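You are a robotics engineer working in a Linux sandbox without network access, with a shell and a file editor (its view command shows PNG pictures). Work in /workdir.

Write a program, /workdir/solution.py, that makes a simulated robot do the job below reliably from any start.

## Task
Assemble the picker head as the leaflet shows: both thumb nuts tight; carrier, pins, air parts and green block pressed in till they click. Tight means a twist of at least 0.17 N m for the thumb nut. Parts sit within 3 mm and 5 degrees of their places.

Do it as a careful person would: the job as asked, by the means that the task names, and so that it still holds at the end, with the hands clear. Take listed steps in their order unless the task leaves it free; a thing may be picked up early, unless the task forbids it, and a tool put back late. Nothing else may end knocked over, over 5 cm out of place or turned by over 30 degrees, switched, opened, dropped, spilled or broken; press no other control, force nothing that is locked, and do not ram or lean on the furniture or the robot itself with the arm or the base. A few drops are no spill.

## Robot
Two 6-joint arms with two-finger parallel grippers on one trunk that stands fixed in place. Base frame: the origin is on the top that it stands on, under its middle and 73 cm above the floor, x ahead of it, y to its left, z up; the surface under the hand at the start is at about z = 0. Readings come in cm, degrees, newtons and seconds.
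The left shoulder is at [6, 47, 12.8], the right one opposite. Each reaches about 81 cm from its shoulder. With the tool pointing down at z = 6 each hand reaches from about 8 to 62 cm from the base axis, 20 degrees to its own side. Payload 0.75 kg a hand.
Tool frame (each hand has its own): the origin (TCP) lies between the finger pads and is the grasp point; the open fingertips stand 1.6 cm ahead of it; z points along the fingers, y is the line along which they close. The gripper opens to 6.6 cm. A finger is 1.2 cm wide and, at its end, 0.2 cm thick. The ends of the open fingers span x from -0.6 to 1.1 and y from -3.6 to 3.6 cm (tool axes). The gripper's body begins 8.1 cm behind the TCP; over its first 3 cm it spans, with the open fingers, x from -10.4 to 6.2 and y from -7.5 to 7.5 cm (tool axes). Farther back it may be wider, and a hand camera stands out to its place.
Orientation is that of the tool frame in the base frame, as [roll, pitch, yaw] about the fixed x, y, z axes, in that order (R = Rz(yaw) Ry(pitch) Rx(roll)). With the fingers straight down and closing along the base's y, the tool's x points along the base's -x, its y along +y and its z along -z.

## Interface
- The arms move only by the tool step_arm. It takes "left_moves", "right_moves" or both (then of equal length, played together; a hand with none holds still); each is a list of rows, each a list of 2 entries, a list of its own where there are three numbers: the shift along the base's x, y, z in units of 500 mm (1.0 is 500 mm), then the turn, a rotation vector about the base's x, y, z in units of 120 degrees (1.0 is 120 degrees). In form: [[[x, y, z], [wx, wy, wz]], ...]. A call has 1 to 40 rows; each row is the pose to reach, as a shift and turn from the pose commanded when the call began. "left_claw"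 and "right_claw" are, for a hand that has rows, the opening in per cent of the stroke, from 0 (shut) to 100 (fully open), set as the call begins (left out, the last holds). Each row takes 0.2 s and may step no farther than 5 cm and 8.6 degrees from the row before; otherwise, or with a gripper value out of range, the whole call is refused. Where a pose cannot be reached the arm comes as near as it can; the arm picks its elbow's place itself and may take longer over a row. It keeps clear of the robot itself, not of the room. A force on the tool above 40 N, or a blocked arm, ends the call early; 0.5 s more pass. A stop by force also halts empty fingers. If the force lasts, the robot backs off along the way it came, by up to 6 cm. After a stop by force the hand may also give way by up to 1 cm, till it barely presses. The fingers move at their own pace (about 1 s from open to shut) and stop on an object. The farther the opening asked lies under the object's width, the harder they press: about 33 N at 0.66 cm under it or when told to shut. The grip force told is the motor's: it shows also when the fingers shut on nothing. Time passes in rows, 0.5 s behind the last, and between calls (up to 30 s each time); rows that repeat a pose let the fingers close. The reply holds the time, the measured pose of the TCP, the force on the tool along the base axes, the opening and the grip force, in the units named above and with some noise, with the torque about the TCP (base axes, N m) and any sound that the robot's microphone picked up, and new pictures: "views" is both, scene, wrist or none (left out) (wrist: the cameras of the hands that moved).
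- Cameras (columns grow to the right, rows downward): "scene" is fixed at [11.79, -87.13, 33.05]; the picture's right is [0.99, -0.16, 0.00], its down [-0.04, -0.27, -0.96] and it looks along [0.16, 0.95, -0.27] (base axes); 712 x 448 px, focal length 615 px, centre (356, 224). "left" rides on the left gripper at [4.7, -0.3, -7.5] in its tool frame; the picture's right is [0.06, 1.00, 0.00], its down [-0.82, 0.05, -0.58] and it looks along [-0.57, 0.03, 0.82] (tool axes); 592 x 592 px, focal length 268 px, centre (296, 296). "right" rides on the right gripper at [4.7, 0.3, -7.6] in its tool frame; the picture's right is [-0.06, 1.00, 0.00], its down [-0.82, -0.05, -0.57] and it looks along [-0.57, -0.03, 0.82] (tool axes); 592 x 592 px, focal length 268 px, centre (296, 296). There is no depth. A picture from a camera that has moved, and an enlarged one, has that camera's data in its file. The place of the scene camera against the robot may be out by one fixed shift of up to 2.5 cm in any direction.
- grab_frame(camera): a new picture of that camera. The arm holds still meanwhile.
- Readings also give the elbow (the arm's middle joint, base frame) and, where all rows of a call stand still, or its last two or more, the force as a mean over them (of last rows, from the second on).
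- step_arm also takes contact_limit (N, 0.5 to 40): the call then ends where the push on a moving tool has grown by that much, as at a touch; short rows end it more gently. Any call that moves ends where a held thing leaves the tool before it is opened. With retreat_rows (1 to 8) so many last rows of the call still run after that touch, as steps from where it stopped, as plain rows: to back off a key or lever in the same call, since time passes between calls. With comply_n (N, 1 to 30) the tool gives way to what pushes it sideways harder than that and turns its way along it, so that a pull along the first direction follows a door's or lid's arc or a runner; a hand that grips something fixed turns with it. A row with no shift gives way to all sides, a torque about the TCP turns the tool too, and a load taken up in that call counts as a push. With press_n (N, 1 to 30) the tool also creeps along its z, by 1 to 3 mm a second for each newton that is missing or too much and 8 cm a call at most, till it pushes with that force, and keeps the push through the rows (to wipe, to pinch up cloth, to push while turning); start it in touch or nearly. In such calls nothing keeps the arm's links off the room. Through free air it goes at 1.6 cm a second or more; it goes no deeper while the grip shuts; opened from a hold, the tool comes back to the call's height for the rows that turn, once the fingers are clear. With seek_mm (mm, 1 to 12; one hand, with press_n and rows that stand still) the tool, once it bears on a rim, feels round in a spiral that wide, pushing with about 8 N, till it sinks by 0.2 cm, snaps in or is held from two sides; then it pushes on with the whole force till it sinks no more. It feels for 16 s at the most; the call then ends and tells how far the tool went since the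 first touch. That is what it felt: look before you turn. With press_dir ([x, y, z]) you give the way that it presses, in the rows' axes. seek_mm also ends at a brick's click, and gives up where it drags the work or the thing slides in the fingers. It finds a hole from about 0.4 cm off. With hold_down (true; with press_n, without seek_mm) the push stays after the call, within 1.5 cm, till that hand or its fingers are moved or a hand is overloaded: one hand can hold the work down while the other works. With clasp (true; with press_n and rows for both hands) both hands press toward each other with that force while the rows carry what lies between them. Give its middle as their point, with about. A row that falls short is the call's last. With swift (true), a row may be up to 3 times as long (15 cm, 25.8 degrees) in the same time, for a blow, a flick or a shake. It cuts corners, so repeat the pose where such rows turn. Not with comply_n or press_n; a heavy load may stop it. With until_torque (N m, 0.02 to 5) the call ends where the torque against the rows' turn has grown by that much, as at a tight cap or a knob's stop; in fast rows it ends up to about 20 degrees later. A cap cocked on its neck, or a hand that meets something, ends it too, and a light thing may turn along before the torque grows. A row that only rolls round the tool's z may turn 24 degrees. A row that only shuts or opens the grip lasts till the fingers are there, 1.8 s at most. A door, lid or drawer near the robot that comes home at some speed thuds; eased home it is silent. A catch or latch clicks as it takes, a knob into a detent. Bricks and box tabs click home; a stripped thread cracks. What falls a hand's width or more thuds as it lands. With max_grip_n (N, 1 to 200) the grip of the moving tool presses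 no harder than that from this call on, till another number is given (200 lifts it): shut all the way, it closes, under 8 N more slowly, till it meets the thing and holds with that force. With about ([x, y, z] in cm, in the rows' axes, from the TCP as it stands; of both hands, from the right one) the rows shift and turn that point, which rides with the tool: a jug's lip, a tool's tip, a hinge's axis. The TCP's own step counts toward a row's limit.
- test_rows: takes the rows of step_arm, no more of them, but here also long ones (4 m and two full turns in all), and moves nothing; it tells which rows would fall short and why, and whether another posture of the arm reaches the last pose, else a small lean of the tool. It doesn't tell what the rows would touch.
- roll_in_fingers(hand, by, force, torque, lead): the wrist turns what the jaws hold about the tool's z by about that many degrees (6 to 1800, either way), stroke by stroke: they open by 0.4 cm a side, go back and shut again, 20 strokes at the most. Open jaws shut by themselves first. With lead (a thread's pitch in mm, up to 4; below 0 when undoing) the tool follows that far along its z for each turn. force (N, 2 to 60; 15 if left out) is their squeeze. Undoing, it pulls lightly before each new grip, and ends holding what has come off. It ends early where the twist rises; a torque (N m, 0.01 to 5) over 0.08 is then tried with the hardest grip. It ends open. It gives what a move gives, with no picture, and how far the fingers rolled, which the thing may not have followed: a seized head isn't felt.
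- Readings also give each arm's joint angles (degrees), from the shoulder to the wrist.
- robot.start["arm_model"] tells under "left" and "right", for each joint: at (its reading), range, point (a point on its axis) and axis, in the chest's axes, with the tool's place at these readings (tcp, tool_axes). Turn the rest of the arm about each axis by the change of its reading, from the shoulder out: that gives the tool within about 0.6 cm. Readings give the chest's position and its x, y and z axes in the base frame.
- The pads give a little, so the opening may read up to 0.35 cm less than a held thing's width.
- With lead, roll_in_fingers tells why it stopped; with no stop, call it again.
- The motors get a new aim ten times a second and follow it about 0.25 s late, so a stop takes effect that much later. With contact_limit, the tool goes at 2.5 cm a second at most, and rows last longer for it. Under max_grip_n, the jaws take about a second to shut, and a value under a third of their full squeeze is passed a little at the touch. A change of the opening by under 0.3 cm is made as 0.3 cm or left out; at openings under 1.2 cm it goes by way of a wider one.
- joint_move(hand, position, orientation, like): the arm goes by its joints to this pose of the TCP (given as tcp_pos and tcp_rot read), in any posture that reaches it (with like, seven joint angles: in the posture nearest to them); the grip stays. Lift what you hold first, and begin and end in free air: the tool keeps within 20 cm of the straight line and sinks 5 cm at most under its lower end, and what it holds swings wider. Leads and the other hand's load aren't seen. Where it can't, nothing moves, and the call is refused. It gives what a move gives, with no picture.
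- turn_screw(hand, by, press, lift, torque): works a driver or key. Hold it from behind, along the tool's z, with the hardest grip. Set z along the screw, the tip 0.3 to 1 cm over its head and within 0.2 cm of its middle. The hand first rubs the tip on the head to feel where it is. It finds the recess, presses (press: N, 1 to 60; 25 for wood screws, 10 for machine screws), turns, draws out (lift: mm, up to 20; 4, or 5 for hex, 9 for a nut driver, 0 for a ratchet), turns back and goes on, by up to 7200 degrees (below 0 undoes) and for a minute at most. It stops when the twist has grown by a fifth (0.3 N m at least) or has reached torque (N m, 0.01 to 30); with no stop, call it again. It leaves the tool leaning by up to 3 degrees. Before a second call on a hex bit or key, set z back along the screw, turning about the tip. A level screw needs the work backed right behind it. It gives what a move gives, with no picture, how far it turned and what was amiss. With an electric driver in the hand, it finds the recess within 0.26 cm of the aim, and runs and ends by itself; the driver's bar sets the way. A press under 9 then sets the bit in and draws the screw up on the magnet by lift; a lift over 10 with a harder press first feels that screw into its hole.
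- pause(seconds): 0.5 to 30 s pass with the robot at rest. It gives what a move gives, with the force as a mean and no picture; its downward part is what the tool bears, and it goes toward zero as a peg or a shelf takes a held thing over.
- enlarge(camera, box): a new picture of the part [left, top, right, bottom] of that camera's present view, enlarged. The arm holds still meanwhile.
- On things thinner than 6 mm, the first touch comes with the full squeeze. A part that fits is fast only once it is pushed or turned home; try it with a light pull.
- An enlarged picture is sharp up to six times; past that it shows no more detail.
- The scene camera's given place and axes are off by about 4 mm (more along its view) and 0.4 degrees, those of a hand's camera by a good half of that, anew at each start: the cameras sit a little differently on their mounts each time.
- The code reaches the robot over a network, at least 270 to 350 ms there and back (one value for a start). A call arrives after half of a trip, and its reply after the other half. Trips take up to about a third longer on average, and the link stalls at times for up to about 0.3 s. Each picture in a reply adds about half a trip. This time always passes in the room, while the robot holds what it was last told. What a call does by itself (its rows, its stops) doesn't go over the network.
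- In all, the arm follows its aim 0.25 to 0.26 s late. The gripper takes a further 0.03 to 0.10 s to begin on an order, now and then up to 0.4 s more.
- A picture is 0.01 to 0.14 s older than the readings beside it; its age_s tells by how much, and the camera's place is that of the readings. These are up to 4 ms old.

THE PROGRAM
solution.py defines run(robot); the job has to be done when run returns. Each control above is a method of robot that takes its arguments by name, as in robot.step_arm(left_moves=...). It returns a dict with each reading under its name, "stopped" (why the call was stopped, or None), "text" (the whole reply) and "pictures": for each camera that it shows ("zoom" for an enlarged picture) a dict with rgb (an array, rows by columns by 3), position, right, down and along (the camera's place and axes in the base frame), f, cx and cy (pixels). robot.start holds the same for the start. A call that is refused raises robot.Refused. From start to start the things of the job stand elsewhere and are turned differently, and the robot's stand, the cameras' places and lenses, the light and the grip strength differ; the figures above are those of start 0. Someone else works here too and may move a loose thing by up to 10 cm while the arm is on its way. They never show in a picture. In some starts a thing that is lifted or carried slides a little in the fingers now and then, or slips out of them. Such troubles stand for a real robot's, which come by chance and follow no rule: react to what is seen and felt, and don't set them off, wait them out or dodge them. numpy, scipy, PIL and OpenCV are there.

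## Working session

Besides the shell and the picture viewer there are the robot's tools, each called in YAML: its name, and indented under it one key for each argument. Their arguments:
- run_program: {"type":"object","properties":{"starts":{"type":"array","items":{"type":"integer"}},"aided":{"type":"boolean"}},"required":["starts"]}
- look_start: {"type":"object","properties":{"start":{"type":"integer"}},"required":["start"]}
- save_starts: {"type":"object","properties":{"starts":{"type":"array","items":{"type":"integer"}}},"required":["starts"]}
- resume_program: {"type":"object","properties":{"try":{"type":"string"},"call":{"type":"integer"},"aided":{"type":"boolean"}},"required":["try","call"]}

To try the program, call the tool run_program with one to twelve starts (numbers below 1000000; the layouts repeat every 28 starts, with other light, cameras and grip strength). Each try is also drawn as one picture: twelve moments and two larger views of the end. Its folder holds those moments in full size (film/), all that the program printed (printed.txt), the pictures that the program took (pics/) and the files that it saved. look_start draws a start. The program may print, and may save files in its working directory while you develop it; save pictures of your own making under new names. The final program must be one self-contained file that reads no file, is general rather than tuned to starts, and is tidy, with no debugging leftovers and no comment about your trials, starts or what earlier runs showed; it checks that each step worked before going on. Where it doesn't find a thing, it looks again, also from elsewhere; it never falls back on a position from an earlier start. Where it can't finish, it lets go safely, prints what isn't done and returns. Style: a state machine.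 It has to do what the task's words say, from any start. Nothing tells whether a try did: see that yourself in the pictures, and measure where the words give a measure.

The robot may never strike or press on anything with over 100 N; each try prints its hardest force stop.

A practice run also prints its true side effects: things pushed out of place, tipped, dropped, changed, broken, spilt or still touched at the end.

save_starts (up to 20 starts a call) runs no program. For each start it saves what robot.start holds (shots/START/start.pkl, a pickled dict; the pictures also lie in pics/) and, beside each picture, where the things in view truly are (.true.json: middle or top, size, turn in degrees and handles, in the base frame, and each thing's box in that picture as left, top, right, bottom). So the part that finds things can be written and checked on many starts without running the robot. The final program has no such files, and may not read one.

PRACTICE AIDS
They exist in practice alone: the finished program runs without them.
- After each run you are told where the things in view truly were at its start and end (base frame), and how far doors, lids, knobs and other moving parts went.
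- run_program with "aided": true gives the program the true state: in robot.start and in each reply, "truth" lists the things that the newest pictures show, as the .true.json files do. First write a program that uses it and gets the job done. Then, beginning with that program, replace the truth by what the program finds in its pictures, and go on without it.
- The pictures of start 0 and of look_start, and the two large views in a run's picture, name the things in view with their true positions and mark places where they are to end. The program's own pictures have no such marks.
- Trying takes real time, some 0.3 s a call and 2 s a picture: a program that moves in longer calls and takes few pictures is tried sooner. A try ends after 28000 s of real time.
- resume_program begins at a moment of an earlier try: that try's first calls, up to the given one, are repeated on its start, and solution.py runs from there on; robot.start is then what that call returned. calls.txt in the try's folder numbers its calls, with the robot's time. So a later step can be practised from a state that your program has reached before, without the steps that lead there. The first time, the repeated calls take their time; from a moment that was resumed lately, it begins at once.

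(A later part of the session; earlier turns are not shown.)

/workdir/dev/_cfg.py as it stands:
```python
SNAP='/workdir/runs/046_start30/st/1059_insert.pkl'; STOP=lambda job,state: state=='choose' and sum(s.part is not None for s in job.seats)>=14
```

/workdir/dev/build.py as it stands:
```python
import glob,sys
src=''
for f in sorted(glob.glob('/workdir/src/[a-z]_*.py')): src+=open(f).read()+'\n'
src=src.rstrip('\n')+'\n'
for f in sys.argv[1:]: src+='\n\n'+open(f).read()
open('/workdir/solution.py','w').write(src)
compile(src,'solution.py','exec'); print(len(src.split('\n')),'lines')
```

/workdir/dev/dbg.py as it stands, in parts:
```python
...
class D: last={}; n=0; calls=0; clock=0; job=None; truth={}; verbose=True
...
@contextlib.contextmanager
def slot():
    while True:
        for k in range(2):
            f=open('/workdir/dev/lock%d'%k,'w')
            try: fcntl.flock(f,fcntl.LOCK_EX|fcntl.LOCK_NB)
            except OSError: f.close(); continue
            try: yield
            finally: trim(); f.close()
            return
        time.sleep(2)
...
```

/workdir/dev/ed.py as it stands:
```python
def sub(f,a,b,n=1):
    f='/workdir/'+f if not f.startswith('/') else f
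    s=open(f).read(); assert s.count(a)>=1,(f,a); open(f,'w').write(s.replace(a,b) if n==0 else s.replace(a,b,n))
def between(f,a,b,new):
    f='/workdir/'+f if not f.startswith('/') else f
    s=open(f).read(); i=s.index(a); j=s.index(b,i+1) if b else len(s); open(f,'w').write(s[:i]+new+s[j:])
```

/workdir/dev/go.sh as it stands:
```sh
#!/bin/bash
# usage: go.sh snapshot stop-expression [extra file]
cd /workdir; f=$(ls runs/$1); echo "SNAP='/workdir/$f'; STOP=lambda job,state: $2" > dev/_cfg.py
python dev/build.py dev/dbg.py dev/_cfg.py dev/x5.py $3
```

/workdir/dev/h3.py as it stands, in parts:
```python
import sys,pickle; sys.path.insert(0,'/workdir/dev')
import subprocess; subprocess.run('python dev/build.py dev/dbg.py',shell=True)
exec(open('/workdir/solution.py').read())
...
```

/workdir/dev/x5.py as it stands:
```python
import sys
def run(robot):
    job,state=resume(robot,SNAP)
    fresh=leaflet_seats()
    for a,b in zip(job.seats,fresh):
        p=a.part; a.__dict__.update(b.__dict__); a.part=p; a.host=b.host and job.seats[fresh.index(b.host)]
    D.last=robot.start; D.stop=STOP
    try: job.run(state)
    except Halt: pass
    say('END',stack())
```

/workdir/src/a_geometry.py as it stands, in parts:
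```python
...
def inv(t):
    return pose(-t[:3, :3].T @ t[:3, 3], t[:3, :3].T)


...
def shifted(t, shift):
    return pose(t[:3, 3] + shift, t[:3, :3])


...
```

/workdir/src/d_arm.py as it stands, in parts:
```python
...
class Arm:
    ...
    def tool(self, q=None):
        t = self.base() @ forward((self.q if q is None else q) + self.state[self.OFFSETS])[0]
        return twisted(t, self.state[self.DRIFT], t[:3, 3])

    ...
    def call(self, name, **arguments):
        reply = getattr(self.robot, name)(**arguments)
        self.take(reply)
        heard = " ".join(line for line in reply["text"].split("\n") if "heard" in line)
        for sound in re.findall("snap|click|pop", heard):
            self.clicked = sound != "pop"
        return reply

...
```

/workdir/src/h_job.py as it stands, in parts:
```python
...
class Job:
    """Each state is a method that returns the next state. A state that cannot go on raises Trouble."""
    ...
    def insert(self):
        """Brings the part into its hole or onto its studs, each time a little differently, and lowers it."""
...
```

```bash
cd /workdir && grep -v "localise\|host\|grip \| leg " runs/048_start30/log.txt | cut -c1-150 | head -110
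```

```text
1059    0s INSERT pin 
1060 2786s    slide r [ 1.33  1.62 16.68] err [ 0.1   0.02  0.03  0.14 -0.22 -0.06] F [10. 13.  6.] TRUE-est [-0.01  0.03 -0.11] tilt 1 yaw -88.0
1061 2787s    slide r [ 1.33  1.62 16.68] err [-0.02 -0.11 -0.   -0.15  0.08 -0.05] F [ -9. -12.  -9.] TRUE-est [ 0.02  0.06 -0.18] tilt 0 yaw -88.0
1062 2789s    slide r [ 1.33  1.62 16.68] err [-0.   -0.04  0.02 -0.02  0.11 -0.03] F [ -9. -11.  -8.] TRUE-est [ 0.    0.09 -0.11] tilt 0 yaw -88.0
1063 2791s    slide r [ 1.33  1.62 15.83] err [ 0.07  0.02  0.53  0.59 -0.62  0.02] F [16. 21.  7.] TRUE-est [ 0.01  0.13 -0.06] tilt 1 yaw -88.0
1063 2791s PRESS pin 
1064 2793s    push 4 miss [-0.02  0.    0.82  0.22 -0.28  0.  ] F [12. 17.  4.] TRUE-est [ 0.02  0.05 -0.07] tilt 2 yaw -88.0
1065 2794s    push 8 miss [-0.04 -0.02  0.8   0.32 -0.11  0.  ] F [ 9. 13.  7.] TRUE-est [ 0.03  0.07 -0.05] tilt 2 yaw -88.0
1066 2796s    push 12 miss [-0.06 -0.04  0.8   0.14 -0.22  0.  ] F [-6. -7. -1.] TRUE-est [ 0.06  0.09 -0.05] tilt 2 yaw -88.0
1067 2797s    push 16 miss [-0.06 -0.01  0.55  0.05 -0.17  0.  ] F [ 7. 10. 11.] TRUE-est [ 0.06  0.06 -0.1 ] tilt 2 yaw -88.0
1068 2799s    push 20 miss [-0.05 -0.05  0.15 -0.02  0.1  -0.  ] F [ 8. 12. 16.] TRUE-est [ 0.04  0.   -0.1 ] tilt 2 yaw -88.0
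1069 2801s    ! step_arm None | heard: snap
1069 2801s    push 24 miss [ 0.04 -0.03 -0.18  0.19 -0.15  0.  ] F [11. 15. 25.] TRUE-est [0.06 0.08 0.03] tilt 0 yaw -87.0
1070 2802s RELEASE pin 
1073 2808s    slide r [ 1.28  1.25 20.66] err [-0.04 -0.11  0.22 -0.05 -0.07  0.02] F [-3. -5. -3.] 
1073 2808s VERIFY pin 
1075 2808s   seated 0.90 miss [ 0.04 -0.04 -0.    0.06  0.56 -0.  ] TRUE-est [ 0.1  0.1 -0.2] tilt 0 yaw -87.0 cpu 0.1
1075 2808s CHOOSE pin 11:04
1075 2808s STEADY pin 
1077 2808s PLAN pin 
1077 2808s APPROACH pin 
1080 2814s     agree pin 0.88
1080 2814s PLAN pin 
1080 2814s GRASP pin 
1082 2819s    slide r [  6.01 -16.98   6.19] err [-0.13  0.06 -0.05  0.03  0.06  0.3 ] F [-1.  0. -1.] 
1083 2821s    slide r [  6.01 -16.98   4.89] err [ 0.04 -0.06 -0.03  0.06  0.07 -0.02] F [-2. -1. -3.] 
1084 2823s    slide r [  6.01 -16.98   4.19] err [ 0.04 -0.05 -0.05  0.14 -0.04  0.01] F [-1. -0. -2.] 
1086 2827s    slide r [  6.05 -17.08   7.09] err [-0.11 -0.    0.01  0.08  0.1   0.04] F [ 0.  0. -0.] TRUE-est [0.04 0.02 0.09] tilt 1 yaw -90.0
1086 2827s CARRY pin 
1089 2832s   held 0.80 change [-0.05 -0.01 -0.09 -1.49 -0.08 -4.53] cpu 0.2
1089 2832s      miss [-0.05  0.1   3.67 -0.1  -0.01 -0.  ] TRUE-est [ 0.03  0.09 -0.09] tilt 1 yaw -135.0
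1089 2832s ALIGN pin 
1090 2836s    slide r [-1.36  1.18 16.79] err [-0.02 -0.01 -0.24 -0.12  0.27 -0.23] F [4. 6. 2.] TRUE-est [ 0.    0.   -0.06] tilt 1 yaw -136.0
1092 2836s   held 0.73 change [ 0.01  0.01 -0.01  0.81 -0.37  2.39] cpu 0.2
1092 2836s      miss [-0.05 -0.02  1.45 -0.15 -0.31  0.  ] TRUE-est [ 0.03  0.   -0.07] tilt 1 yaw -136.0
1092 2836s INSERT pin 
1093 2839s    slide r [-1.7   1.13 16.33] err [ 0.05  0.06 -0.11 -0.09  0.18  0.15] F [ 2.  3. -1.] TRUE-est [-0.01 -0.03 -0.14] tilt 0 yaw -135.0
1094 2841s    slide r [-1.7   1.13 15.48] err [ 0.05  0.05  0.53  0.26 -0.44 -0.08] F [13. 20.  7.] TRUE-est [-0.03  0.08 -0.13] tilt 1 yaw -136.0
1094 2841s PRESS pin 
1095 2843s    push 4 miss [-0.12 -0.09  1.28  0.15 -0.03  0.  ] F [ -9. -13.  -4.] TRUE-est [-0.   -0.02 -0.1 ] tilt 0 yaw -136.0
1096 2844s    push 8 miss [-0.14 -0.2   1.16 -0.21  0.23 -0.  ] F [-12. -19.  -7.] TRUE-est [ 0.02 -0.02 -0.08] tilt 0 yaw -136.0
1097 2846s    push 12 miss [-0.09 -0.12  0.83 -0.25  0.1  -0.  ] F [3. 3. 7.] TRUE-est [-0.03  0.   -0.05] tilt 0 yaw -136.0
1098 2848s    push 16 miss [-0.09 -0.02  0.59 -0.11  0.06 -0.  ] F [ 2.  4. 11.] TRUE-est [-0.03 -0.   -0.11] tilt 3 yaw -136.0
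1099 2849s    ! step_arm None | heard: snap
1099 2849s    push 20 miss [-0.07 -0.02 -0.04 -0.21  0.24 -0.  ] F [ 2.  3. 12.] TRUE-est [-0.05 -0.   -0.08] tilt 3 yaw -135.0
1100 2851s RELEASE pin 
1103 2856s    slide r [-1.34  0.98 20.57] err [ 0.05  0.02  0.02 -0.02 -0.07 -0.08] F [ 9. 15.  8.] 
1103 2856s VERIFY pin 
1105 2856s   seated 0.88 miss [-0.08 -0.05  0.02  0.4  -1.94  0.01] TRUE-est [-0. -0. -0.] tilt 2 yaw -135.0 cpu 0.1
1105 2856s CHOOSE pin 11:06
1105 2856s END piston [0.  0.  9.1] t1 y-68.0 | plate [0.1 0.  8.4] t0 y90.0 | nut [ 0.  -4.5  9.6] t0 y15.0 | nut [0.  4.5 9.6] t0 y144.0 | carrier [
```

```bash
cd /workdir && cat > dev/x_off.py <<'E'
_ins=Job.insert
D.forced=0
def _insert(s):
    if D.forced<1:
        D.forced+=1
        t=s.arm.tool(); s.in_hand=inv(t)@shifted(t@s.in_hand,np.array([0.15,-0.4,0]))
    return _ins(s)
Job.insert=_insert
E
bash dev/go.sh 046_start30/st/1059_insert.pkl "state=='choose' and sum(s.part is not None for s in job.seats)>=13" dev/x_off.py
```

```text
2844 lines
```

resume_program:
  try: "046_start30"
  call: 1059
  aided: true

```text
start 30: the program ran to its end; ended at 2835 s after 35 calls; force stops 0; side effects: head hub is still touched; picture: runs/049_start30/film.png
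truly, at the start (base frame, cm): insulating plate middle [42.8, 20.5, 2.0], turned -90.0 degrees; cylinder block middle [11.3, 8.9, 2.3], turned -65.0 degrees; return spring middle [12.8, -4.2, 1.1], turned 127.0 degrees; brass piston middle [28.9, 15.3, 3.5], turned -16.0 degrees; end plate middle [34.4, 20.5, 2.0], turned -90.0 degrees; code reader middle [41.8, -31.4, 3.4], turned 83.0 degrees; thumb nut middle [28.5, 8.2, 1.6], turned 60.0 degrees; thumb nut middle [29.7, -14.0, 1.6], turned 159.0 degrees; pin carrier middle [21.2, -14.6, 2.0], turned 16.0 degrees; gripper pin middle [43.5, -18.0, 3.6], turned -90.0 degrees; gripper pin middle [43.5, -21.0, 3.6], turned -90.0 degrees; gripper pin middle [43.5, -24.0, 3.6], turned -90.0 degrees; gripper pin middle [43.5, -27.0, 3.6], turned -90.0 degrees; air fitting middle [46.5, -27.8, 1.5], turned -176.0 degrees; air silencer middle [26.0, -25.5, 1.5], turned 88.0 degrees; terminal block middle [47.3, -15.0, 1.5], turned 0.0 degrees
truly, at the end (base frame, cm): insulating plate middle [37.5, -0.9, 3.0], turned 90.0 degrees; cylinder block middle [37.6, -1.0, 5.7], turned -90.0 degrees; brass piston middle [37.5, -1.0, 9.1], turned -68.0 degrees; end plate middle [37.6, -1.0, 8.4], turned 90.0 degrees; code reader middle [40.1, 7.3, 4.0], turned 90.0 degrees; thumb nut middle [37.5, -5.4, 9.6], turned 15.0 degrees; thumb nut middle [37.5, 3.6, 9.6], turned 144.0 degrees; pin carrier middle [37.5, -1.0, 12.1], turned 0.0 degrees; gripper pin middle [43.5, -18.0, 3.6], turned -90.0 degrees; gripper pin middle [43.5, -21.0, 3.6], turned -90.0 degrees; gripper pin middle [38.6, 0.2, 14.6], turned -43.0 degrees; gripper pin middle [43.5, -27.0, 3.6], turned -90.0 degrees; air fitting middle [33.9, 6.9, 3.5],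 turned 93.0 degrees; air silencer middle [33.9, -8.7, 3.5], turned 45.0 degrees; terminal block middle [40.1, -9.2, 3.3], turned -90.0 degrees; head flange middle [37.5, -0.9, 5.5], turned -90.0 degrees
pin: it does not click
```

```bash
cd /workdir && grep -v "localise\|host\|grip " runs/049_start30/log.txt | cut -c1-150 | head -90
```

```text
1059    0s INSERT pin 
1060 2786s    slide r [ 1.08  1.72 16.68] err [ 0.21  0.07 -0.08  0.15 -0.22 -0.05] F [4. 6. 1.] TRUE-est [-0.12  0.48 -0.1 ] tilt 1 yaw -88.0
1061 2787s    slide r [ 1.08  1.72 16.68] err [-0.04 -0.08  0.05 -0.18 -0.01 -0.07] F [ 0.  0. -2.] TRUE-est [-0.16  0.44 -0.13] tilt 1 yaw -88.0
1062 2789s    slide r [ 1.08  1.72 16.68] err [ 0.    0.02  0.05  0.12 -0.09 -0.03] F [-2. -3. -4.] TRUE-est [-0.11  0.43 -0.13] tilt 1 yaw -88.0
1063 2792s    slide r [ 1.08  1.72 15.83] err [ 0.04  0.04  0.52  0.58 -0.49 -0.05] F [11. 15. 11.] TRUE-est [-0.16  0.51 -0.15] tilt 1 yaw -88.0
1063 2792s PRESS pin 
1064 2793s    push 4 miss [-0.13 -0.19  1.05 -0.13  0.07 -0.  ] F [ -8. -10.  -7.] TRUE-est [-0.18  0.45 -0.1 ] tilt 0 yaw -88.0
1065 2795s    push 8 miss [-0.14 -0.17  1.13  0.    0.1  -0.  ] F [-11. -14.  -7.] TRUE-est [-0.07  0.42 -0.08] tilt 0 yaw -88.0
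1066 2796s    push 12 miss [-0.13 -0.26  0.94 -0.39  0.23 -0.  ] F [-10. -13.  -5.] TRUE-est [-0.18  0.51 -0.09] tilt 0 yaw -88.0
1067 2798s    push 16 miss [-0.05 -0.18  0.9  -0.18 -0.01 -0.  ] F [ 7.  8. 15.] TRUE-est [-0.16  0.44 -0.15] tilt 0 yaw -88.0
1070 2799s   held 0.63 change [-0.17  0.09 -0.24 -2.49 -8.29 -4.88] cpu 0.1
1070 2799s      miss [-0.17 -0.06  1.17  7.73 -2.91  0.04] TRUE-est [-0.11  0.32 -0.44] tilt 0 yaw -88.0
1070 2799s FAILED 1 Trouble('it does not click') -> recover
1070 2799s RECOVER pin 
1072 2804s    slide r [ 1.    1.47 17.57] err [-0.07 -0.05 -0.12 -0.17  0.12 -0.02] F [ -9. -12.  -8.] TRUE-est [-0.13  0.31 -0.43] tilt 1 yaw -88.0
1074 2804s   held 0.71 change [-0.08  0.06  0.27 -1.15  9.4  16.5 ] cpu 0.1
1074 2804s      miss [-0.19  0.    2.04  2.5   4.99 -0.01] TRUE-est [-0.05  0.19 -0.11] tilt 1 yaw -88.0
1074 2804s PLAN pin 
1074 2804s   leg pin right cost 0.5 final 1 pick [ 0.93  1.39 17.47] z[ 0.13  0.21 -0.97] x[-0.48 -0.84 -0.25] open 6.6 place [ 0.96  1.23 15.41] z[ 0
1074 2804s CARRY pin 
1077 2809s   held 0.70 change [ 0.02 -0.01  0.02  1.12 -0.05  2.09] cpu 0.1
1077 2809s      miss [ 0.01  0.01  3.45  0.37 -0.26  0.  ] TRUE-est [-0.15  0.06 -0.1 ] tilt 6 yaw -43.0
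1077 2809s ALIGN pin 
1078 2812s    slide r [ 0.95  1.27 17.09] err [ 0.04 -0.03  0.06  0.14 -0.25 -0.14] F [4. 6. 2.] TRUE-est [-0.18 -0.   -0.09] tilt 6 yaw -43.0
1080 2812s   held 0.67 change [-0.    0.01 -0.04 -0.86 -0.17 -3.14] cpu 0.1
1080 2812s      miss [ 0.03 -0.06  1.8  -0.06 -0.18  0.  ] TRUE-est [-0.16  0.02 -0.13] tilt 6 yaw -43.0
1080 2812s INSERT pin 
1081 2815s    slide r [ 0.95  1.28 16.59] err [ 0.02  0.01  0.11  0.03 -0.16  0.1 ] F [8. 8. 2.] TRUE-est [-0.15  0.05 -0.17] tilt 6 yaw -43.0
1082 2817s    slide r [ 0.95  1.28 15.74] err [ 0.03  0.01  0.32  0.04 -0.18 -0.23] F [12. 13. 11.] TRUE-est [-0.16  0.06 -0.13] tilt 6 yaw -43.0
1082 2817s PRESS pin 
1083 2819s    push 4 miss [ 0.   -0.03  0.7   0.14 -0.24  0.  ] F [13. 16.  7.] TRUE-est [-0.13 -0.01 -0.13] tilt 6 yaw -43.0
1084 2820s    push 8 miss [-0.02 -0.04  0.71  0.14 -0.24  0.  ] F [4. 5. 4.] TRUE-est [-0.11  0.   -0.14] tilt 6 yaw -43.0
1085 2822s    push 12 miss [-0.07 -0.06  0.7   0.02 -0.17  0.  ] F [-5. -5.  0.] TRUE-est [-0.16  0.02 -0.14] tilt 6 yaw -43.0
1086 2823s    push 16 miss [-0.09 -0.07  0.7  -0.01 -0.08  0.  ] F [-5. -5.  3.] TRUE-est [-0.14  0.03 -0.13] tilt 6 yaw -43.0
1087 2825s    push 20 miss [-0.09 -0.07  0.53 -0.13 -0.01 -0.  ] F [ 3.  6. 12.] TRUE-est [-0.14  0.04 -0.16] tilt 6 yaw -43.0
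1088 2827s    ! step_arm None | heard: snap
1088 2827s    push 24 miss [-0.03 -0.05  0.03 -0.24  0.05 -0.  ] F [ 8. 10. 19.] TRUE-est [-0.1   0.02 -0.16] tilt 5 yaw -43.0
1089 2828s RELEASE pin 
1092 2833s    slide r [ 0.82  1.05 20.94] err [-0.03  0.03 -0.21 -0.33  0.2  -0.05] F [-10. -12.  -9.] 
1092 2833s VERIFY pin 
1094 2833s   seated 0.89 miss [-0.2   0.05 -0.17  0.06 -3.42  0.01] TRUE-est [-0.1 -0.  -0. ] tilt 4 yaw -43.0 cpu 0.1
1094 2833s CHOOSE pin 11:10
1094 2833s END piston [0.  0.  9.1] t1 y-68.0 | plate [0.1 0.  8.4] t0 y90.0 | nut [ 0.  -4.4  9.6] t0 y15.0 | nut [0.  4.6 9.6] t0 y144.0 | carrier [
```

```bash
cd /workdir && cat > /tmp/e.py <<'E'
import sys; sys.path.insert(0,'/workdir/dev')
from ed import *
sub('dev/dbg.py','''def slot():
    while True:
''','''def slot():
    last=time.time()
    while True:
        if time.time()>last+400: D.job.world.arms[0].call("pause",seconds=0.5); last=time.time()
''')
E
python /tmp/e.py; python dev/build.py dev/dbg.py; df -h /workdir | tail -1; free -m | head -2
```

```text
2821 lines
/dev/vda        252G   14G   69G  17% /
               total        used        free      shared  buff/cache   available
Mem:            3984         400        3580          13         254        3583
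```

run_program:
  starts: [56,66,58,59,63,65,67,68]
  aided: true

```text
start 56: the program ran to its end; ended at 1878 s after 781 calls; force stops 1, the hardest at 40 N; side effects: none; picture: runs/050_start56/film.png
truly, at the start (base frame, cm): insulating plate middle [42.8, 20.5, 2.0], turned -90.0 degrees; cylinder block middle [26.0, 20.5, 3.1], turned -90.0 degrees; return spring middle [19.1, 12.5, 1.4], turned 94.0 degrees; brass piston middle [13.1, 16.5, 2.7], turned 37.0 degrees; end plate middle [34.4, 20.5, 2.0], turned -90.0 degrees; code reader middle [50.4, -23.1, 1.2], turned -169.0 degrees; thumb nut middle [15.9, 0.5, 0.8], turned 173.0 degrees; thumb nut middle [43.2, -14.2, 1.6], turned -136.0 degrees; pin carrier middle [19.4, -23.5, 1.5], turned -24.0 degrees; gripper pin middle [43.5, -18.0, 3.6], turned -90.0 degrees; gripper pin middle [43.5, -21.0, 3.6], turned -90.0 degrees; gripper pin middle [43.5, -24.0, 3.6], turned -90.0 degrees; gripper pin middle [43.5, -27.0, 3.6], turned -90.0 degrees; air fitting middle [30.7, -28.9, 1.5], turned -115.0 degrees; air silencer middle [26.3, -34.6, 0.7], turned -118.0 degrees; terminal block middle [31.8, -22.2, 1.6], turned 1.0 degrees
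truly, at the end (base frame, cm): insulating plate middle [37.5, -1.0, 3.0], turned -90.0 degrees; cylinder block middle [37.5, -1.1, 5.7], turned 90.0 degrees; brass piston middle [37.5, -1.1, 9.1], turned 128.0 degrees; end plate middle [37.6, -1.0, 8.4], turned 90.0 degrees; code reader middle [40.2, 7.1, 4.0], turned 90.0 degrees; thumb nut middle [37.5, 3.5, 9.6], turned 116.0 degrees; thumb nut middle [37.5, -5.5, 9.6], turned -144.0 degrees; pin carrier middle [37.5, -1.1, 12.0], turned -90.0 degrees; gripper pin middle [36.3, 0.1, 14.6], turned -151.0 degrees; gripper pin middle [38.7, -2.4, 14.6], turned 15.0 degrees; gripper pin middle [36.3, -2.4, 14.5], turned -135.0 degrees; gripper pin middle [38.8, 0.1, 14.6], turned -60.0 degrees; air fitting middle [33.9, 6.8, 3.5], turned 98.0 degrees; air silencer middle [33.9, -8.8, 3.5], turned -127.0 degrees; terminal block middle [40.1, -9.2, 3.3], turned -89.0 degrees; yellow towel middle [29.5, -47.5, 2.7], its own corners [[21.9, -40.5, 0.7], [30.3, -49.8, 0.3], [35.8, -59.4, 0.3], [24.0, -43.6, 2.8]], 21% lying open
thumb nut: the fingers missed it
The picker head is assembled.

start 66: the program ran to its end; ended at 2130 s after 896 calls; force stops 0; side effects: none; picture: runs/050_start66/film.png
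truly, at the start (base frame, cm): insulating plate middle [47.8, 30.5, 2.0], turned -90.0 degrees; cylinder block middle [32.8, 23.4, 3.1], turned 90.0 degrees; return spring middle [17.7, 22.1, 1.1], turned -88.0 degrees; brass piston middle [33.3, 14.7, 3.5], turned -70.0 degrees; end plate middle [39.4, 30.5, 2.0], turned -90.0 degrees; code reader middle [44.8, -26.4, 1.5], turned 169.0 degrees; thumb nut middle [17.8, 7.4, 0.8], turned -52.0 degrees; thumb nut middle [36.7, -9.2, 1.6], turned 105.0 degrees; pin carrier middle [29.4, -4.0, 2.0], turned 31.0 degrees; gripper pin middle [48.5, -8.0, 3.6], turned -90.0 degrees; gripper pin middle [48.5, -11.0, 3.6], turned -90.0 degrees; gripper pin middle [48.5, -14.0, 3.6], turned -90.0 degrees; gripper pin middle [48.5, -17.0, 3.6], turned -90.0 degrees; air fitting middle [42.7, -23.0, 0.7], turned -98.0 degrees; air silencer middle [51.4, -21.3, 1.5], turned 91.0 degrees; terminal block middle [35.9, -14.7, 1.6], turned 60.0 degrees
truly, at the end (base frame, cm): insulating plate middle [42.5, 9.0, 3.0], turned 90.0 degrees; cylinder block middle [42.5, 9.0, 5.7], turned 90.0 degrees; brass piston middle [42.5, 9.0, 9.1], turned 80.0 degrees; end plate middle [42.5, 9.1, 8.4], turned -90.0 degrees; code reader middle [45.1, 17.3, 4.0], turned -90.0 degrees; thumb nut middle [42.5, 4.5, 9.6], turned 48.0 degrees; thumb nut middle [42.5, 13.5, 9.6], turned -19.0 degrees; pin carrier middle [42.5, 9.0, 12.0], turned -1.0 degrees; gripper pin middle [43.7, 10.3, 14.6], turned -34.0 degrees; gripper pin middle [41.2, 10.3, 14.5], turned -135.0 degrees; gripper pin middle [43.7, 7.8, 14.6], turned -120.0 degrees; gripper pin middle [41.2, 7.8, 14.5], turned -121.0 degrees; air fitting middle [38.9, 16.8, 3.5], turned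 -50.0 degrees; air silencer middle [38.9, 1.2, 3.5], turned 180.0 degrees; terminal block middle [45.0, 0.8, 3.3], turned -90.0 degrees; yellow towel middle [34.5, -37.5, 2.7], its own corners [[26.9, -30.5, 0.7], [35.3, -39.8, 0.3], [40.8, -49.4, 0.3], [29.0, -33.6, 2.7]], 21% lying open
pin: it does not click
The picker head is assembled.

start 58: the program ran to its end; ended at 1934 s after 829 calls; force stops 0; side effects: none; picture: runs/050_start58/film.png
truly, at the start (base frame, cm): insulating plate middle [42.8, 20.5, 2.0], turned -90.0 degrees; cylinder block middle [11.3, 8.9, 2.3], turned -65.0 degrees; return spring middle [12.8, -4.2, 1.1], turned 127.0 degrees; brass piston middle [28.9, 15.3, 3.5], turned -16.0 degrees; end plate middle [34.4, 20.5, 2.0], turned -90.0 degrees; code reader middle [41.8, -31.4, 3.4], turned 83.0 degrees; thumb nut middle [28.5, 8.2, 1.6], turned 60.0 degrees; thumb nut middle [29.7, -14.0, 1.6], turned 159.0 degrees; pin carrier middle [21.2, -14.6, 2.0], turned 16.0 degrees; gripper pin middle [43.5, -18.0, 3.6], turned -90.0 degrees; gripper pin middle [43.5, -21.0, 3.6], turned -90.0 degrees; gripper pin middle [43.5, -24.0, 3.6], turned -90.0 degrees; gripper pin middle [43.5, -27.0, 3.6], turned -90.0 degrees; air fitting middle [46.5, -27.8, 1.5], turned -176.0 degrees; air silencer middle [26.0, -25.5, 1.5], turned 88.0 degrees; terminal block middle [47.3, -15.0, 1.5], turned 0.0 degrees
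truly, at the end (base frame, cm): insulating plate middle [37.5, -1.0, 3.0], turned 90.0 degrees; cylinder block middle [37.5, -1.1, 5.7], turned 90.0 degrees; brass piston middle [37.5, -1.0, 9.1], turned 14.0 degrees; end plate middle [37.5, -1.0, 8.4], turned 90.0 degrees; code reader middle [40.1, 7.2, 4.0], turned 90.0 degrees; thumb nut middle [37.5, 3.5, 9.6], turned 42.0 degrees; thumb nut middle [37.5, -5.5, 9.6], turned -78.0 degrees; pin carrier middle [37.5, -1.1, 12.0], turned 0.0 degrees; gripper pin middle [36.2, 0.1, 14.6], turned -135.0 degrees; gripper pin middle [38.8, -2.3, 14.5], turned -16.0 degrees; gripper pin middle [38.8, 0.2, 14.6], turned -90.0 degrees; gripper pin middle [36.3, -2.3, 14.5], turned -30.0 degrees; air fitting middle [33.9, 6.8, 3.5], turned 90.0 degrees; air silencer middle [33.9, -8.8, 3.5], turned 45.0 degrees; terminal block middle [40.1, -9.2, 3.3], turned -90.0 degrees; yellow towel middle [29.5, -47.6, 2.7], its own corners [[21.9, -40.6, 0.7], [30.3, -49.8, 0.3], [35.8, -59.4, 0.3], [24.0, -43.6, 2.7]], 21% lying open
cylinder block: it is not where it was
end plate: it sits badly
The picker head is assembled.

start 59: the program ran to its end; ended at 1855 s after 789 calls; force stops 0; side effects: none; picture: runs/050_start59/film.png
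truly, at the start (base frame, cm): insulating plate middle [37.8, 30.5, 2.0], turned -90.0 degrees; cylinder block middle [12.8, 28.7, 2.8], turned -7.0 degrees; return spring middle [17.5, 21.6, 1.9], turned 89.0 degrees; brass piston middle [9.0, 16.6, 1.0], turned 94.0 degrees; end plate middle [29.4, 30.5, 2.0], turned -90.0 degrees; code reader middle [26.0, -7.6, 3.4], turned 62.0 degrees; thumb nut middle [23.3, 22.0, 1.6], turned -34.0 degrees; thumb nut middle [21.1, -11.8, 1.6], turned 149.0 degrees; pin carrier middle [43.6, -2.1, 1.5], turned -76.0 degrees; gripper pin middle [38.5, -8.0, 3.6], turned -90.0 degrees; gripper pin middle [38.5, -11.0, 3.6], turned -90.0 degrees; gripper pin middle [38.5, -14.0, 3.6], turned -90.0 degrees; gripper pin middle [38.5, -17.0, 3.6], turned -90.0 degrees; air fitting middle [33.2, -22.9, 1.0], turned -140.0 degrees; air silencer middle [22.2, -23.0, 0.9], turned 1.0 degrees; terminal block middle [19.0, -17.4, 1.6], turned -163.0 degrees
truly, at the end (base frame, cm): insulating plate middle [32.4, 9.1, 3.0], turned -90.0 degrees; cylinder block middle [32.5, 9.0, 5.7], turned -90.0 degrees; brass piston middle [32.5, 9.1, 9.1], turned 85.0 degrees; end plate middle [32.5, 9.0, 8.4], turned -90.0 degrees; code reader middle [35.1, 17.2, 4.0], turned -90.0 degrees; thumb nut middle [32.5, 4.5, 9.6], turned 73.0 degrees; thumb nut middle [32.5, 13.5, 9.6], turned -88.0 degrees; pin carrier middle [32.5, 9.1, 12.0], turned 0.0 degrees; gripper pin middle [33.8, 10.3, 14.5], turned -106.0 degrees; gripper pin middle [31.3, 10.3, 14.6], turned -108.0 degrees; gripper pin middle [33.8, 7.8, 14.5], turned -105.0 degrees; gripper pin middle [31.3, 7.8, 14.5], turned -120.0 degrees; air fitting middle [28.9, 16.8, 3.5],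 turned 159.0 degrees; air silencer middle [28.9, 1.2, 3.5], turned -109.0 degrees; terminal block middle [35.1, 0.9, 3.3], turned -90.0 degrees; yellow towel middle [24.5, -37.6, 2.7], its own corners [[16.9, -30.5, 0.7], [25.3, -39.8, 0.3], [30.8, -49.4, 0.3], [19.0, -33.6, 2.7]], 21% lying open
green block: it does not click
The picker head is assembled.

start 63: the program ran to its end; ended at 1895 s after 780 calls; force stops 0; side effects: none; picture: runs/050_start63/film.png
truly, at the start (base frame, cm): insulating plate middle [37.8, 25.5, 2.0], turned -90.0 degrees; cylinder block middle [14.7, 20.1, 3.0], turned 10.0 degrees; return spring middle [3.6, 21.9, 1.1], turned 2.0 degrees; brass piston middle [22.1, 12.4, 3.5], turned -23.0 degrees; end plate middle [29.4, 25.5, 2.0], turned -90.0 degrees; code reader middle [44.6, -2.1, 1.6], turned -158.0 degrees; thumb nut middle [8.0, 1.3, 0.8], turned 148.0 degrees; thumb nut middle [18.1, -18.8, 1.6], turned -1.0 degrees; pin carrier middle [14.2, -7.0, 1.2], turned -81.0 degrees; gripper pin middle [38.5, -13.0, 3.6], turned -90.0 degrees; gripper pin middle [38.5, -16.0, 3.6], turned -90.0 degrees; gripper pin middle [38.5, -19.0, 3.6], turned -90.0 degrees; gripper pin middle [38.5, -22.0, 3.6], turned -90.0 degrees; air fitting middle [24.4, -20.4, 1.5], turned -180.0 degrees; air silencer middle [24.5, -5.2, 1.5], turned 117.0 degrees; terminal block middle [26.7, -12.5, 1.6], turned 99.0 degrees
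truly, at the end (base frame, cm): insulating plate middle [32.6, 4.1, 3.0], turned -90.0 degrees; cylinder block middle [32.5, 4.0, 5.7], turned 90.0 degrees; brass piston middle [32.5, 4.1, 9.1], turned 156.0 degrees; end plate middle [32.6, 4.0, 8.4], turned -90.0 degrees; code reader middle [35.2, 12.1, 4.0], turned -90.0 degrees; thumb nut middle [32.5, 8.5, 9.6], turned 1.0 degrees; thumb nut middle [32.5, -0.5, 9.6], turned 178.0 degrees; pin carrier middle [32.5, 4.1, 12.0], turned 180.0 degrees; gripper pin middle [33.8, 5.3, 14.6], turned -105.0 degrees; gripper pin middle [31.3, 5.3, 14.5], turned -135.0 degrees; gripper pin middle [33.8, 2.8, 14.5], turned -89.0 degrees; gripper pin middle [31.3, 2.8, 14.5], turned -135.0 degrees; air fitting middle [28.9, 11.8, 3.5], turned 151.0 degrees; air silencer middle [28.9, -3.8, 3.5], turned 179.0 degrees; terminal block middle [35.1, -4.2, 3.3], turned -90.0 degrees; yellow towel middle [24.5, -42.6, 2.7], its own corners [[16.9, -35.6, 0.7], [25.3, -44.8, 0.3], [30.8, -54.4, 0.3], [19.0, -38.6, 2.7]], 21% lying open
spring: the fingers missed it
The picker head is assembled.

start 65: the program ran to its end; ended at 2289 s after 989 calls; force stops 2, the hardest at 51 N; side effects: none; picture: runs/050_start65/film.png
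truly, at the start (base frame, cm): insulating plate middle [37.8, 30.5, 2.0], turned -90.0 degrees; cylinder block middle [17.2, 29.2, 3.1], turned -153.0 degrees; return spring middle [10.4, 10.5, 1.1], turned 65.0 degrees; brass piston middle [23.3, 16.8, 3.5], turned -19.0 degrees; end plate middle [29.4, 30.5, 2.0], turned -90.0 degrees; code reader middle [36.8, -21.0, 3.4], turned -27.0 degrees; thumb nut middle [11.1, 18.3, 0.8], turned -68.0 degrees; thumb nut middle [17.4, 2.0, 1.6], turned -7.0 degrees; pin carrier middle [21.5, -7.0, 2.0], turned -90.0 degrees; gripper pin middle [38.5, -8.0, 3.6], turned -90.0 degrees; gripper pin middle [38.5, -11.0, 3.6], turned -90.0 degrees; gripper pin middle [38.5, -14.0, 3.6], turned -90.0 degrees; gripper pin middle [38.5, -17.0, 3.6], turned -90.0 degrees; air fitting middle [26.1, -16.4, 1.5], turned -30.0 degrees; air silencer middle [42.3, -17.0, 1.4], turned 93.0 degrees; terminal block middle [20.3, -13.9, 1.6], turned -48.0 degrees
truly, at the end (base frame, cm): insulating plate middle [32.5, 9.1, 3.0], turned -90.0 degrees; cylinder block middle [32.5, 9.1, 5.7], turned 90.0 degrees; brass piston middle [32.5, 9.1, 9.1], turned -34.0 degrees; end plate middle [32.5, 9.1, 8.4], turned -90.0 degrees; code reader middle [35.1, 17.2, 4.0], turned -90.0 degrees; thumb nut middle [32.5, 13.5, 9.6], turned 3.0 degrees; thumb nut middle [32.5, 4.5, 9.6], turned -1.0 degrees; pin carrier middle [32.5, 9.1, 12.0], turned 90.0 degrees; gripper pin middle [31.2, 10.3, 14.6], turned -121.0 degrees; gripper pin middle [33.7, 7.8, 14.5], turned -135.0 degrees; gripper pin middle [31.2, 7.8, 14.5], turned -30.0 degrees; gripper pin middle [33.7, 10.3, 14.6], turned -44.0 degrees; air fitting middle [28.9, 16.8, 3.5],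 turned -42.0 degrees; air silencer middle [28.9, 1.2, 3.5], turned 179.0 degrees; terminal block middle [35.0, 0.8, 3.3], turned -90.0 degrees; yellow towel middle [24.5, -37.6, 2.7], its own corners [[16.9, -30.5, 0.7], [25.3, -39.8, 0.3], [30.8, -49.4, 0.3], [19.0, -33.6, 2.7]], 21% lying open
thumb nut: the fingers missed it
thumb nut: stopped in row 3 (left hand): the force on the tool passed its limit at 51 N (the readings are from after the stop); the commanded pose is now the measured one
thumb nut: it is laid down too often
The picker head is assembled.

start 67: the program ran to its end; ended at 2046 s after 915 calls; force stops 0; side effects: none; picture: runs/050_start67/film.png
truly, at the start (base frame, cm): insulating plate middle [47.8, 25.5, 2.0], turned -90.0 degrees; cylinder block middle [28.6, 25.9, 3.1], turned 149.0 degrees; return spring middle [32.2, 4.2, 1.9], turned 23.0 degrees; brass piston middle [26.4, 9.3, 3.5], turned -144.0 degrees; end plate middle [39.4, 25.5, 2.0], turned -90.0 degrees; code reader middle [35.5, -17.9, 3.4], turned 174.0 degrees; thumb nut middle [18.6, 8.6, 0.8], turned 76.0 degrees; thumb nut middle [43.8, -23.3, 1.6], turned 75.0 degrees; pin carrier middle [32.6, -25.1, 2.0], turned -128.0 degrees; gripper pin middle [48.5, -13.0, 3.6], turned -90.0 degrees; gripper pin middle [48.5, -16.0, 3.6], turned -90.0 degrees; gripper pin middle [48.5, -19.0, 3.6], turned -90.0 degrees; gripper pin middle [48.5, -22.0, 3.6], turned -90.0 degrees; air fitting middle [31.0, -19.5, 1.5], turned -173.0 degrees; air silencer middle [45.3, -10.6, 1.5], turned -76.0 degrees; terminal block middle [51.4, -28.1, 1.1], turned -133.0 degrees
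truly, at the end (base frame, cm): insulating plate middle [42.5, 4.1, 3.0], turned 90.0 degrees; cylinder block middle [42.5, 4.0, 5.7], turned -90.0 degrees; brass piston middle [42.5, 4.0, 9.1], turned -125.0 degrees; end plate middle [42.5, 4.0, 8.4], turned 90.0 degrees; code reader middle [45.0, 12.3, 4.0], turned 90.0 degrees; thumb nut middle [42.5, 8.5, 9.6], turned -128.0 degrees; thumb nut middle [42.5, -0.5, 9.6], turned -56.0 degrees; pin carrier middle [42.5, 4.0, 12.0], turned 90.0 degrees; gripper pin middle [43.7, 5.3, 14.6], turned -120.0 degrees; gripper pin middle [41.2, 2.8, 14.5], turned -90.0 degrees; gripper pin middle [43.7, 2.8, 14.5], turned -45.0 degrees; gripper pin middle [41.2, 5.3, 14.6], turned -105.0 degrees; air fitting middle [38.9, 11.8, 3.5], turned 138.0 degrees; air silencer middle [38.9, -3.8, 3.5], turned 179.0 degrees; terminal block middle [45.0, -4.2, 3.3], turned -89.0 degrees; yellow towel middle [34.5, -42.6, 2.7], its own corners [[26.9, -35.6, 0.7], [35.3, -44.8, 0.3], [40.8, -54.4, 0.3], [29.0, -38.6, 2.7]], 21% lying open
end plate: it sits badly
end plate: it sits badly
end plate: it sits badly
end plate: it sits badly
The picker head is assembled.

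start 68: the program ran to its end; ended at 1989 s after 836 calls; force stops 0; side effects: none; picture: runs/050_start68/film.png
truly, at the start (base frame, cm): insulating plate middle [42.8, 20.5, 2.0], turned -90.0 degrees; cylinder block middle [26.0, 20.5, 3.1], turned -90.0 degrees; return spring middle [18.2, 21.0, 1.1], turned -90.0 degrees; brass piston middle [27.7, 6.4, 3.5], turned -77.0 degrees; end plate middle [34.4, 20.5, 2.0], turned -90.0 degrees; code reader middle [50.1, -10.3, 1.5], turned -87.0 degrees; thumb nut middle [17.2, 11.2, 0.8], turned 174.0 degrees; thumb nut middle [19.5, -15.8, 1.0], turned 165.0 degrees; pin carrier middle [25.3, -20.4, 2.0], turned -112.0 degrees; gripper pin middle [43.5, -18.0, 3.6], turned -90.0 degrees; gripper pin middle [43.5, -21.0, 3.6], turned -90.0 degrees; gripper pin middle [43.5, -24.0, 3.6], turned -90.0 degrees; gripper pin middle [43.5, -27.0, 3.6], turned -90.0 degrees; air fitting middle [35.2, -32.9, 0.7], turned -94.0 degrees; air silencer middle [46.7, -26.8, 1.5], turned -47.0 degrees; terminal block middle [48.0, -18.2, 1.3], turned 0.0 degrees
truly, at the end (base frame, cm): insulating plate middle [37.5, -1.0, 3.0], turned 90.0 degrees; cylinder block middle [37.5, -1.0, 5.7], turned -90.0 degrees; brass piston middle [37.4, -1.0, 9.1], turned -80.0 degrees; end plate middle [37.4, -1.0, 8.4], turned 90.0 degrees; code reader middle [40.1, 7.2, 4.0], turned 90.0 degrees; thumb nut middle [37.5, 3.5, 9.6], turned -175.0 degrees; thumb nut middle [37.5, -5.5, 9.6], turned -125.0 degrees; pin carrier middle [37.4, -1.0, 12.0], turned -180.0 degrees; gripper pin middle [36.2, 0.2, 14.6], turned -152.0 degrees; gripper pin middle [38.7, -2.3, 14.5], turned 46.0 degrees; gripper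 pin middle [36.2, -2.3, 14.5], turned -149.0 degrees; gripper pin middle [38.7, 0.2, 14.5], turned -90.0 degrees; air fitting middle [33.9, 6.8, 3.5], turned -38.0 degrees; air silencer middle [33.9, -8.8, 3.5], turned 60.0 degrees; terminal block middle [40.1, -9.2, 3.3], turned -90.0 degrees; yellow towel middle [29.5, -47.5, 2.7], its own corners [[21.9, -40.5, 0.7], [30.3, -49.8, 0.3], [35.8, -59.4, 0.3], [24.0, -43.6, 2.7]], 21% lying open
cylinder block: it does not go in
The picker head is assembled.
```

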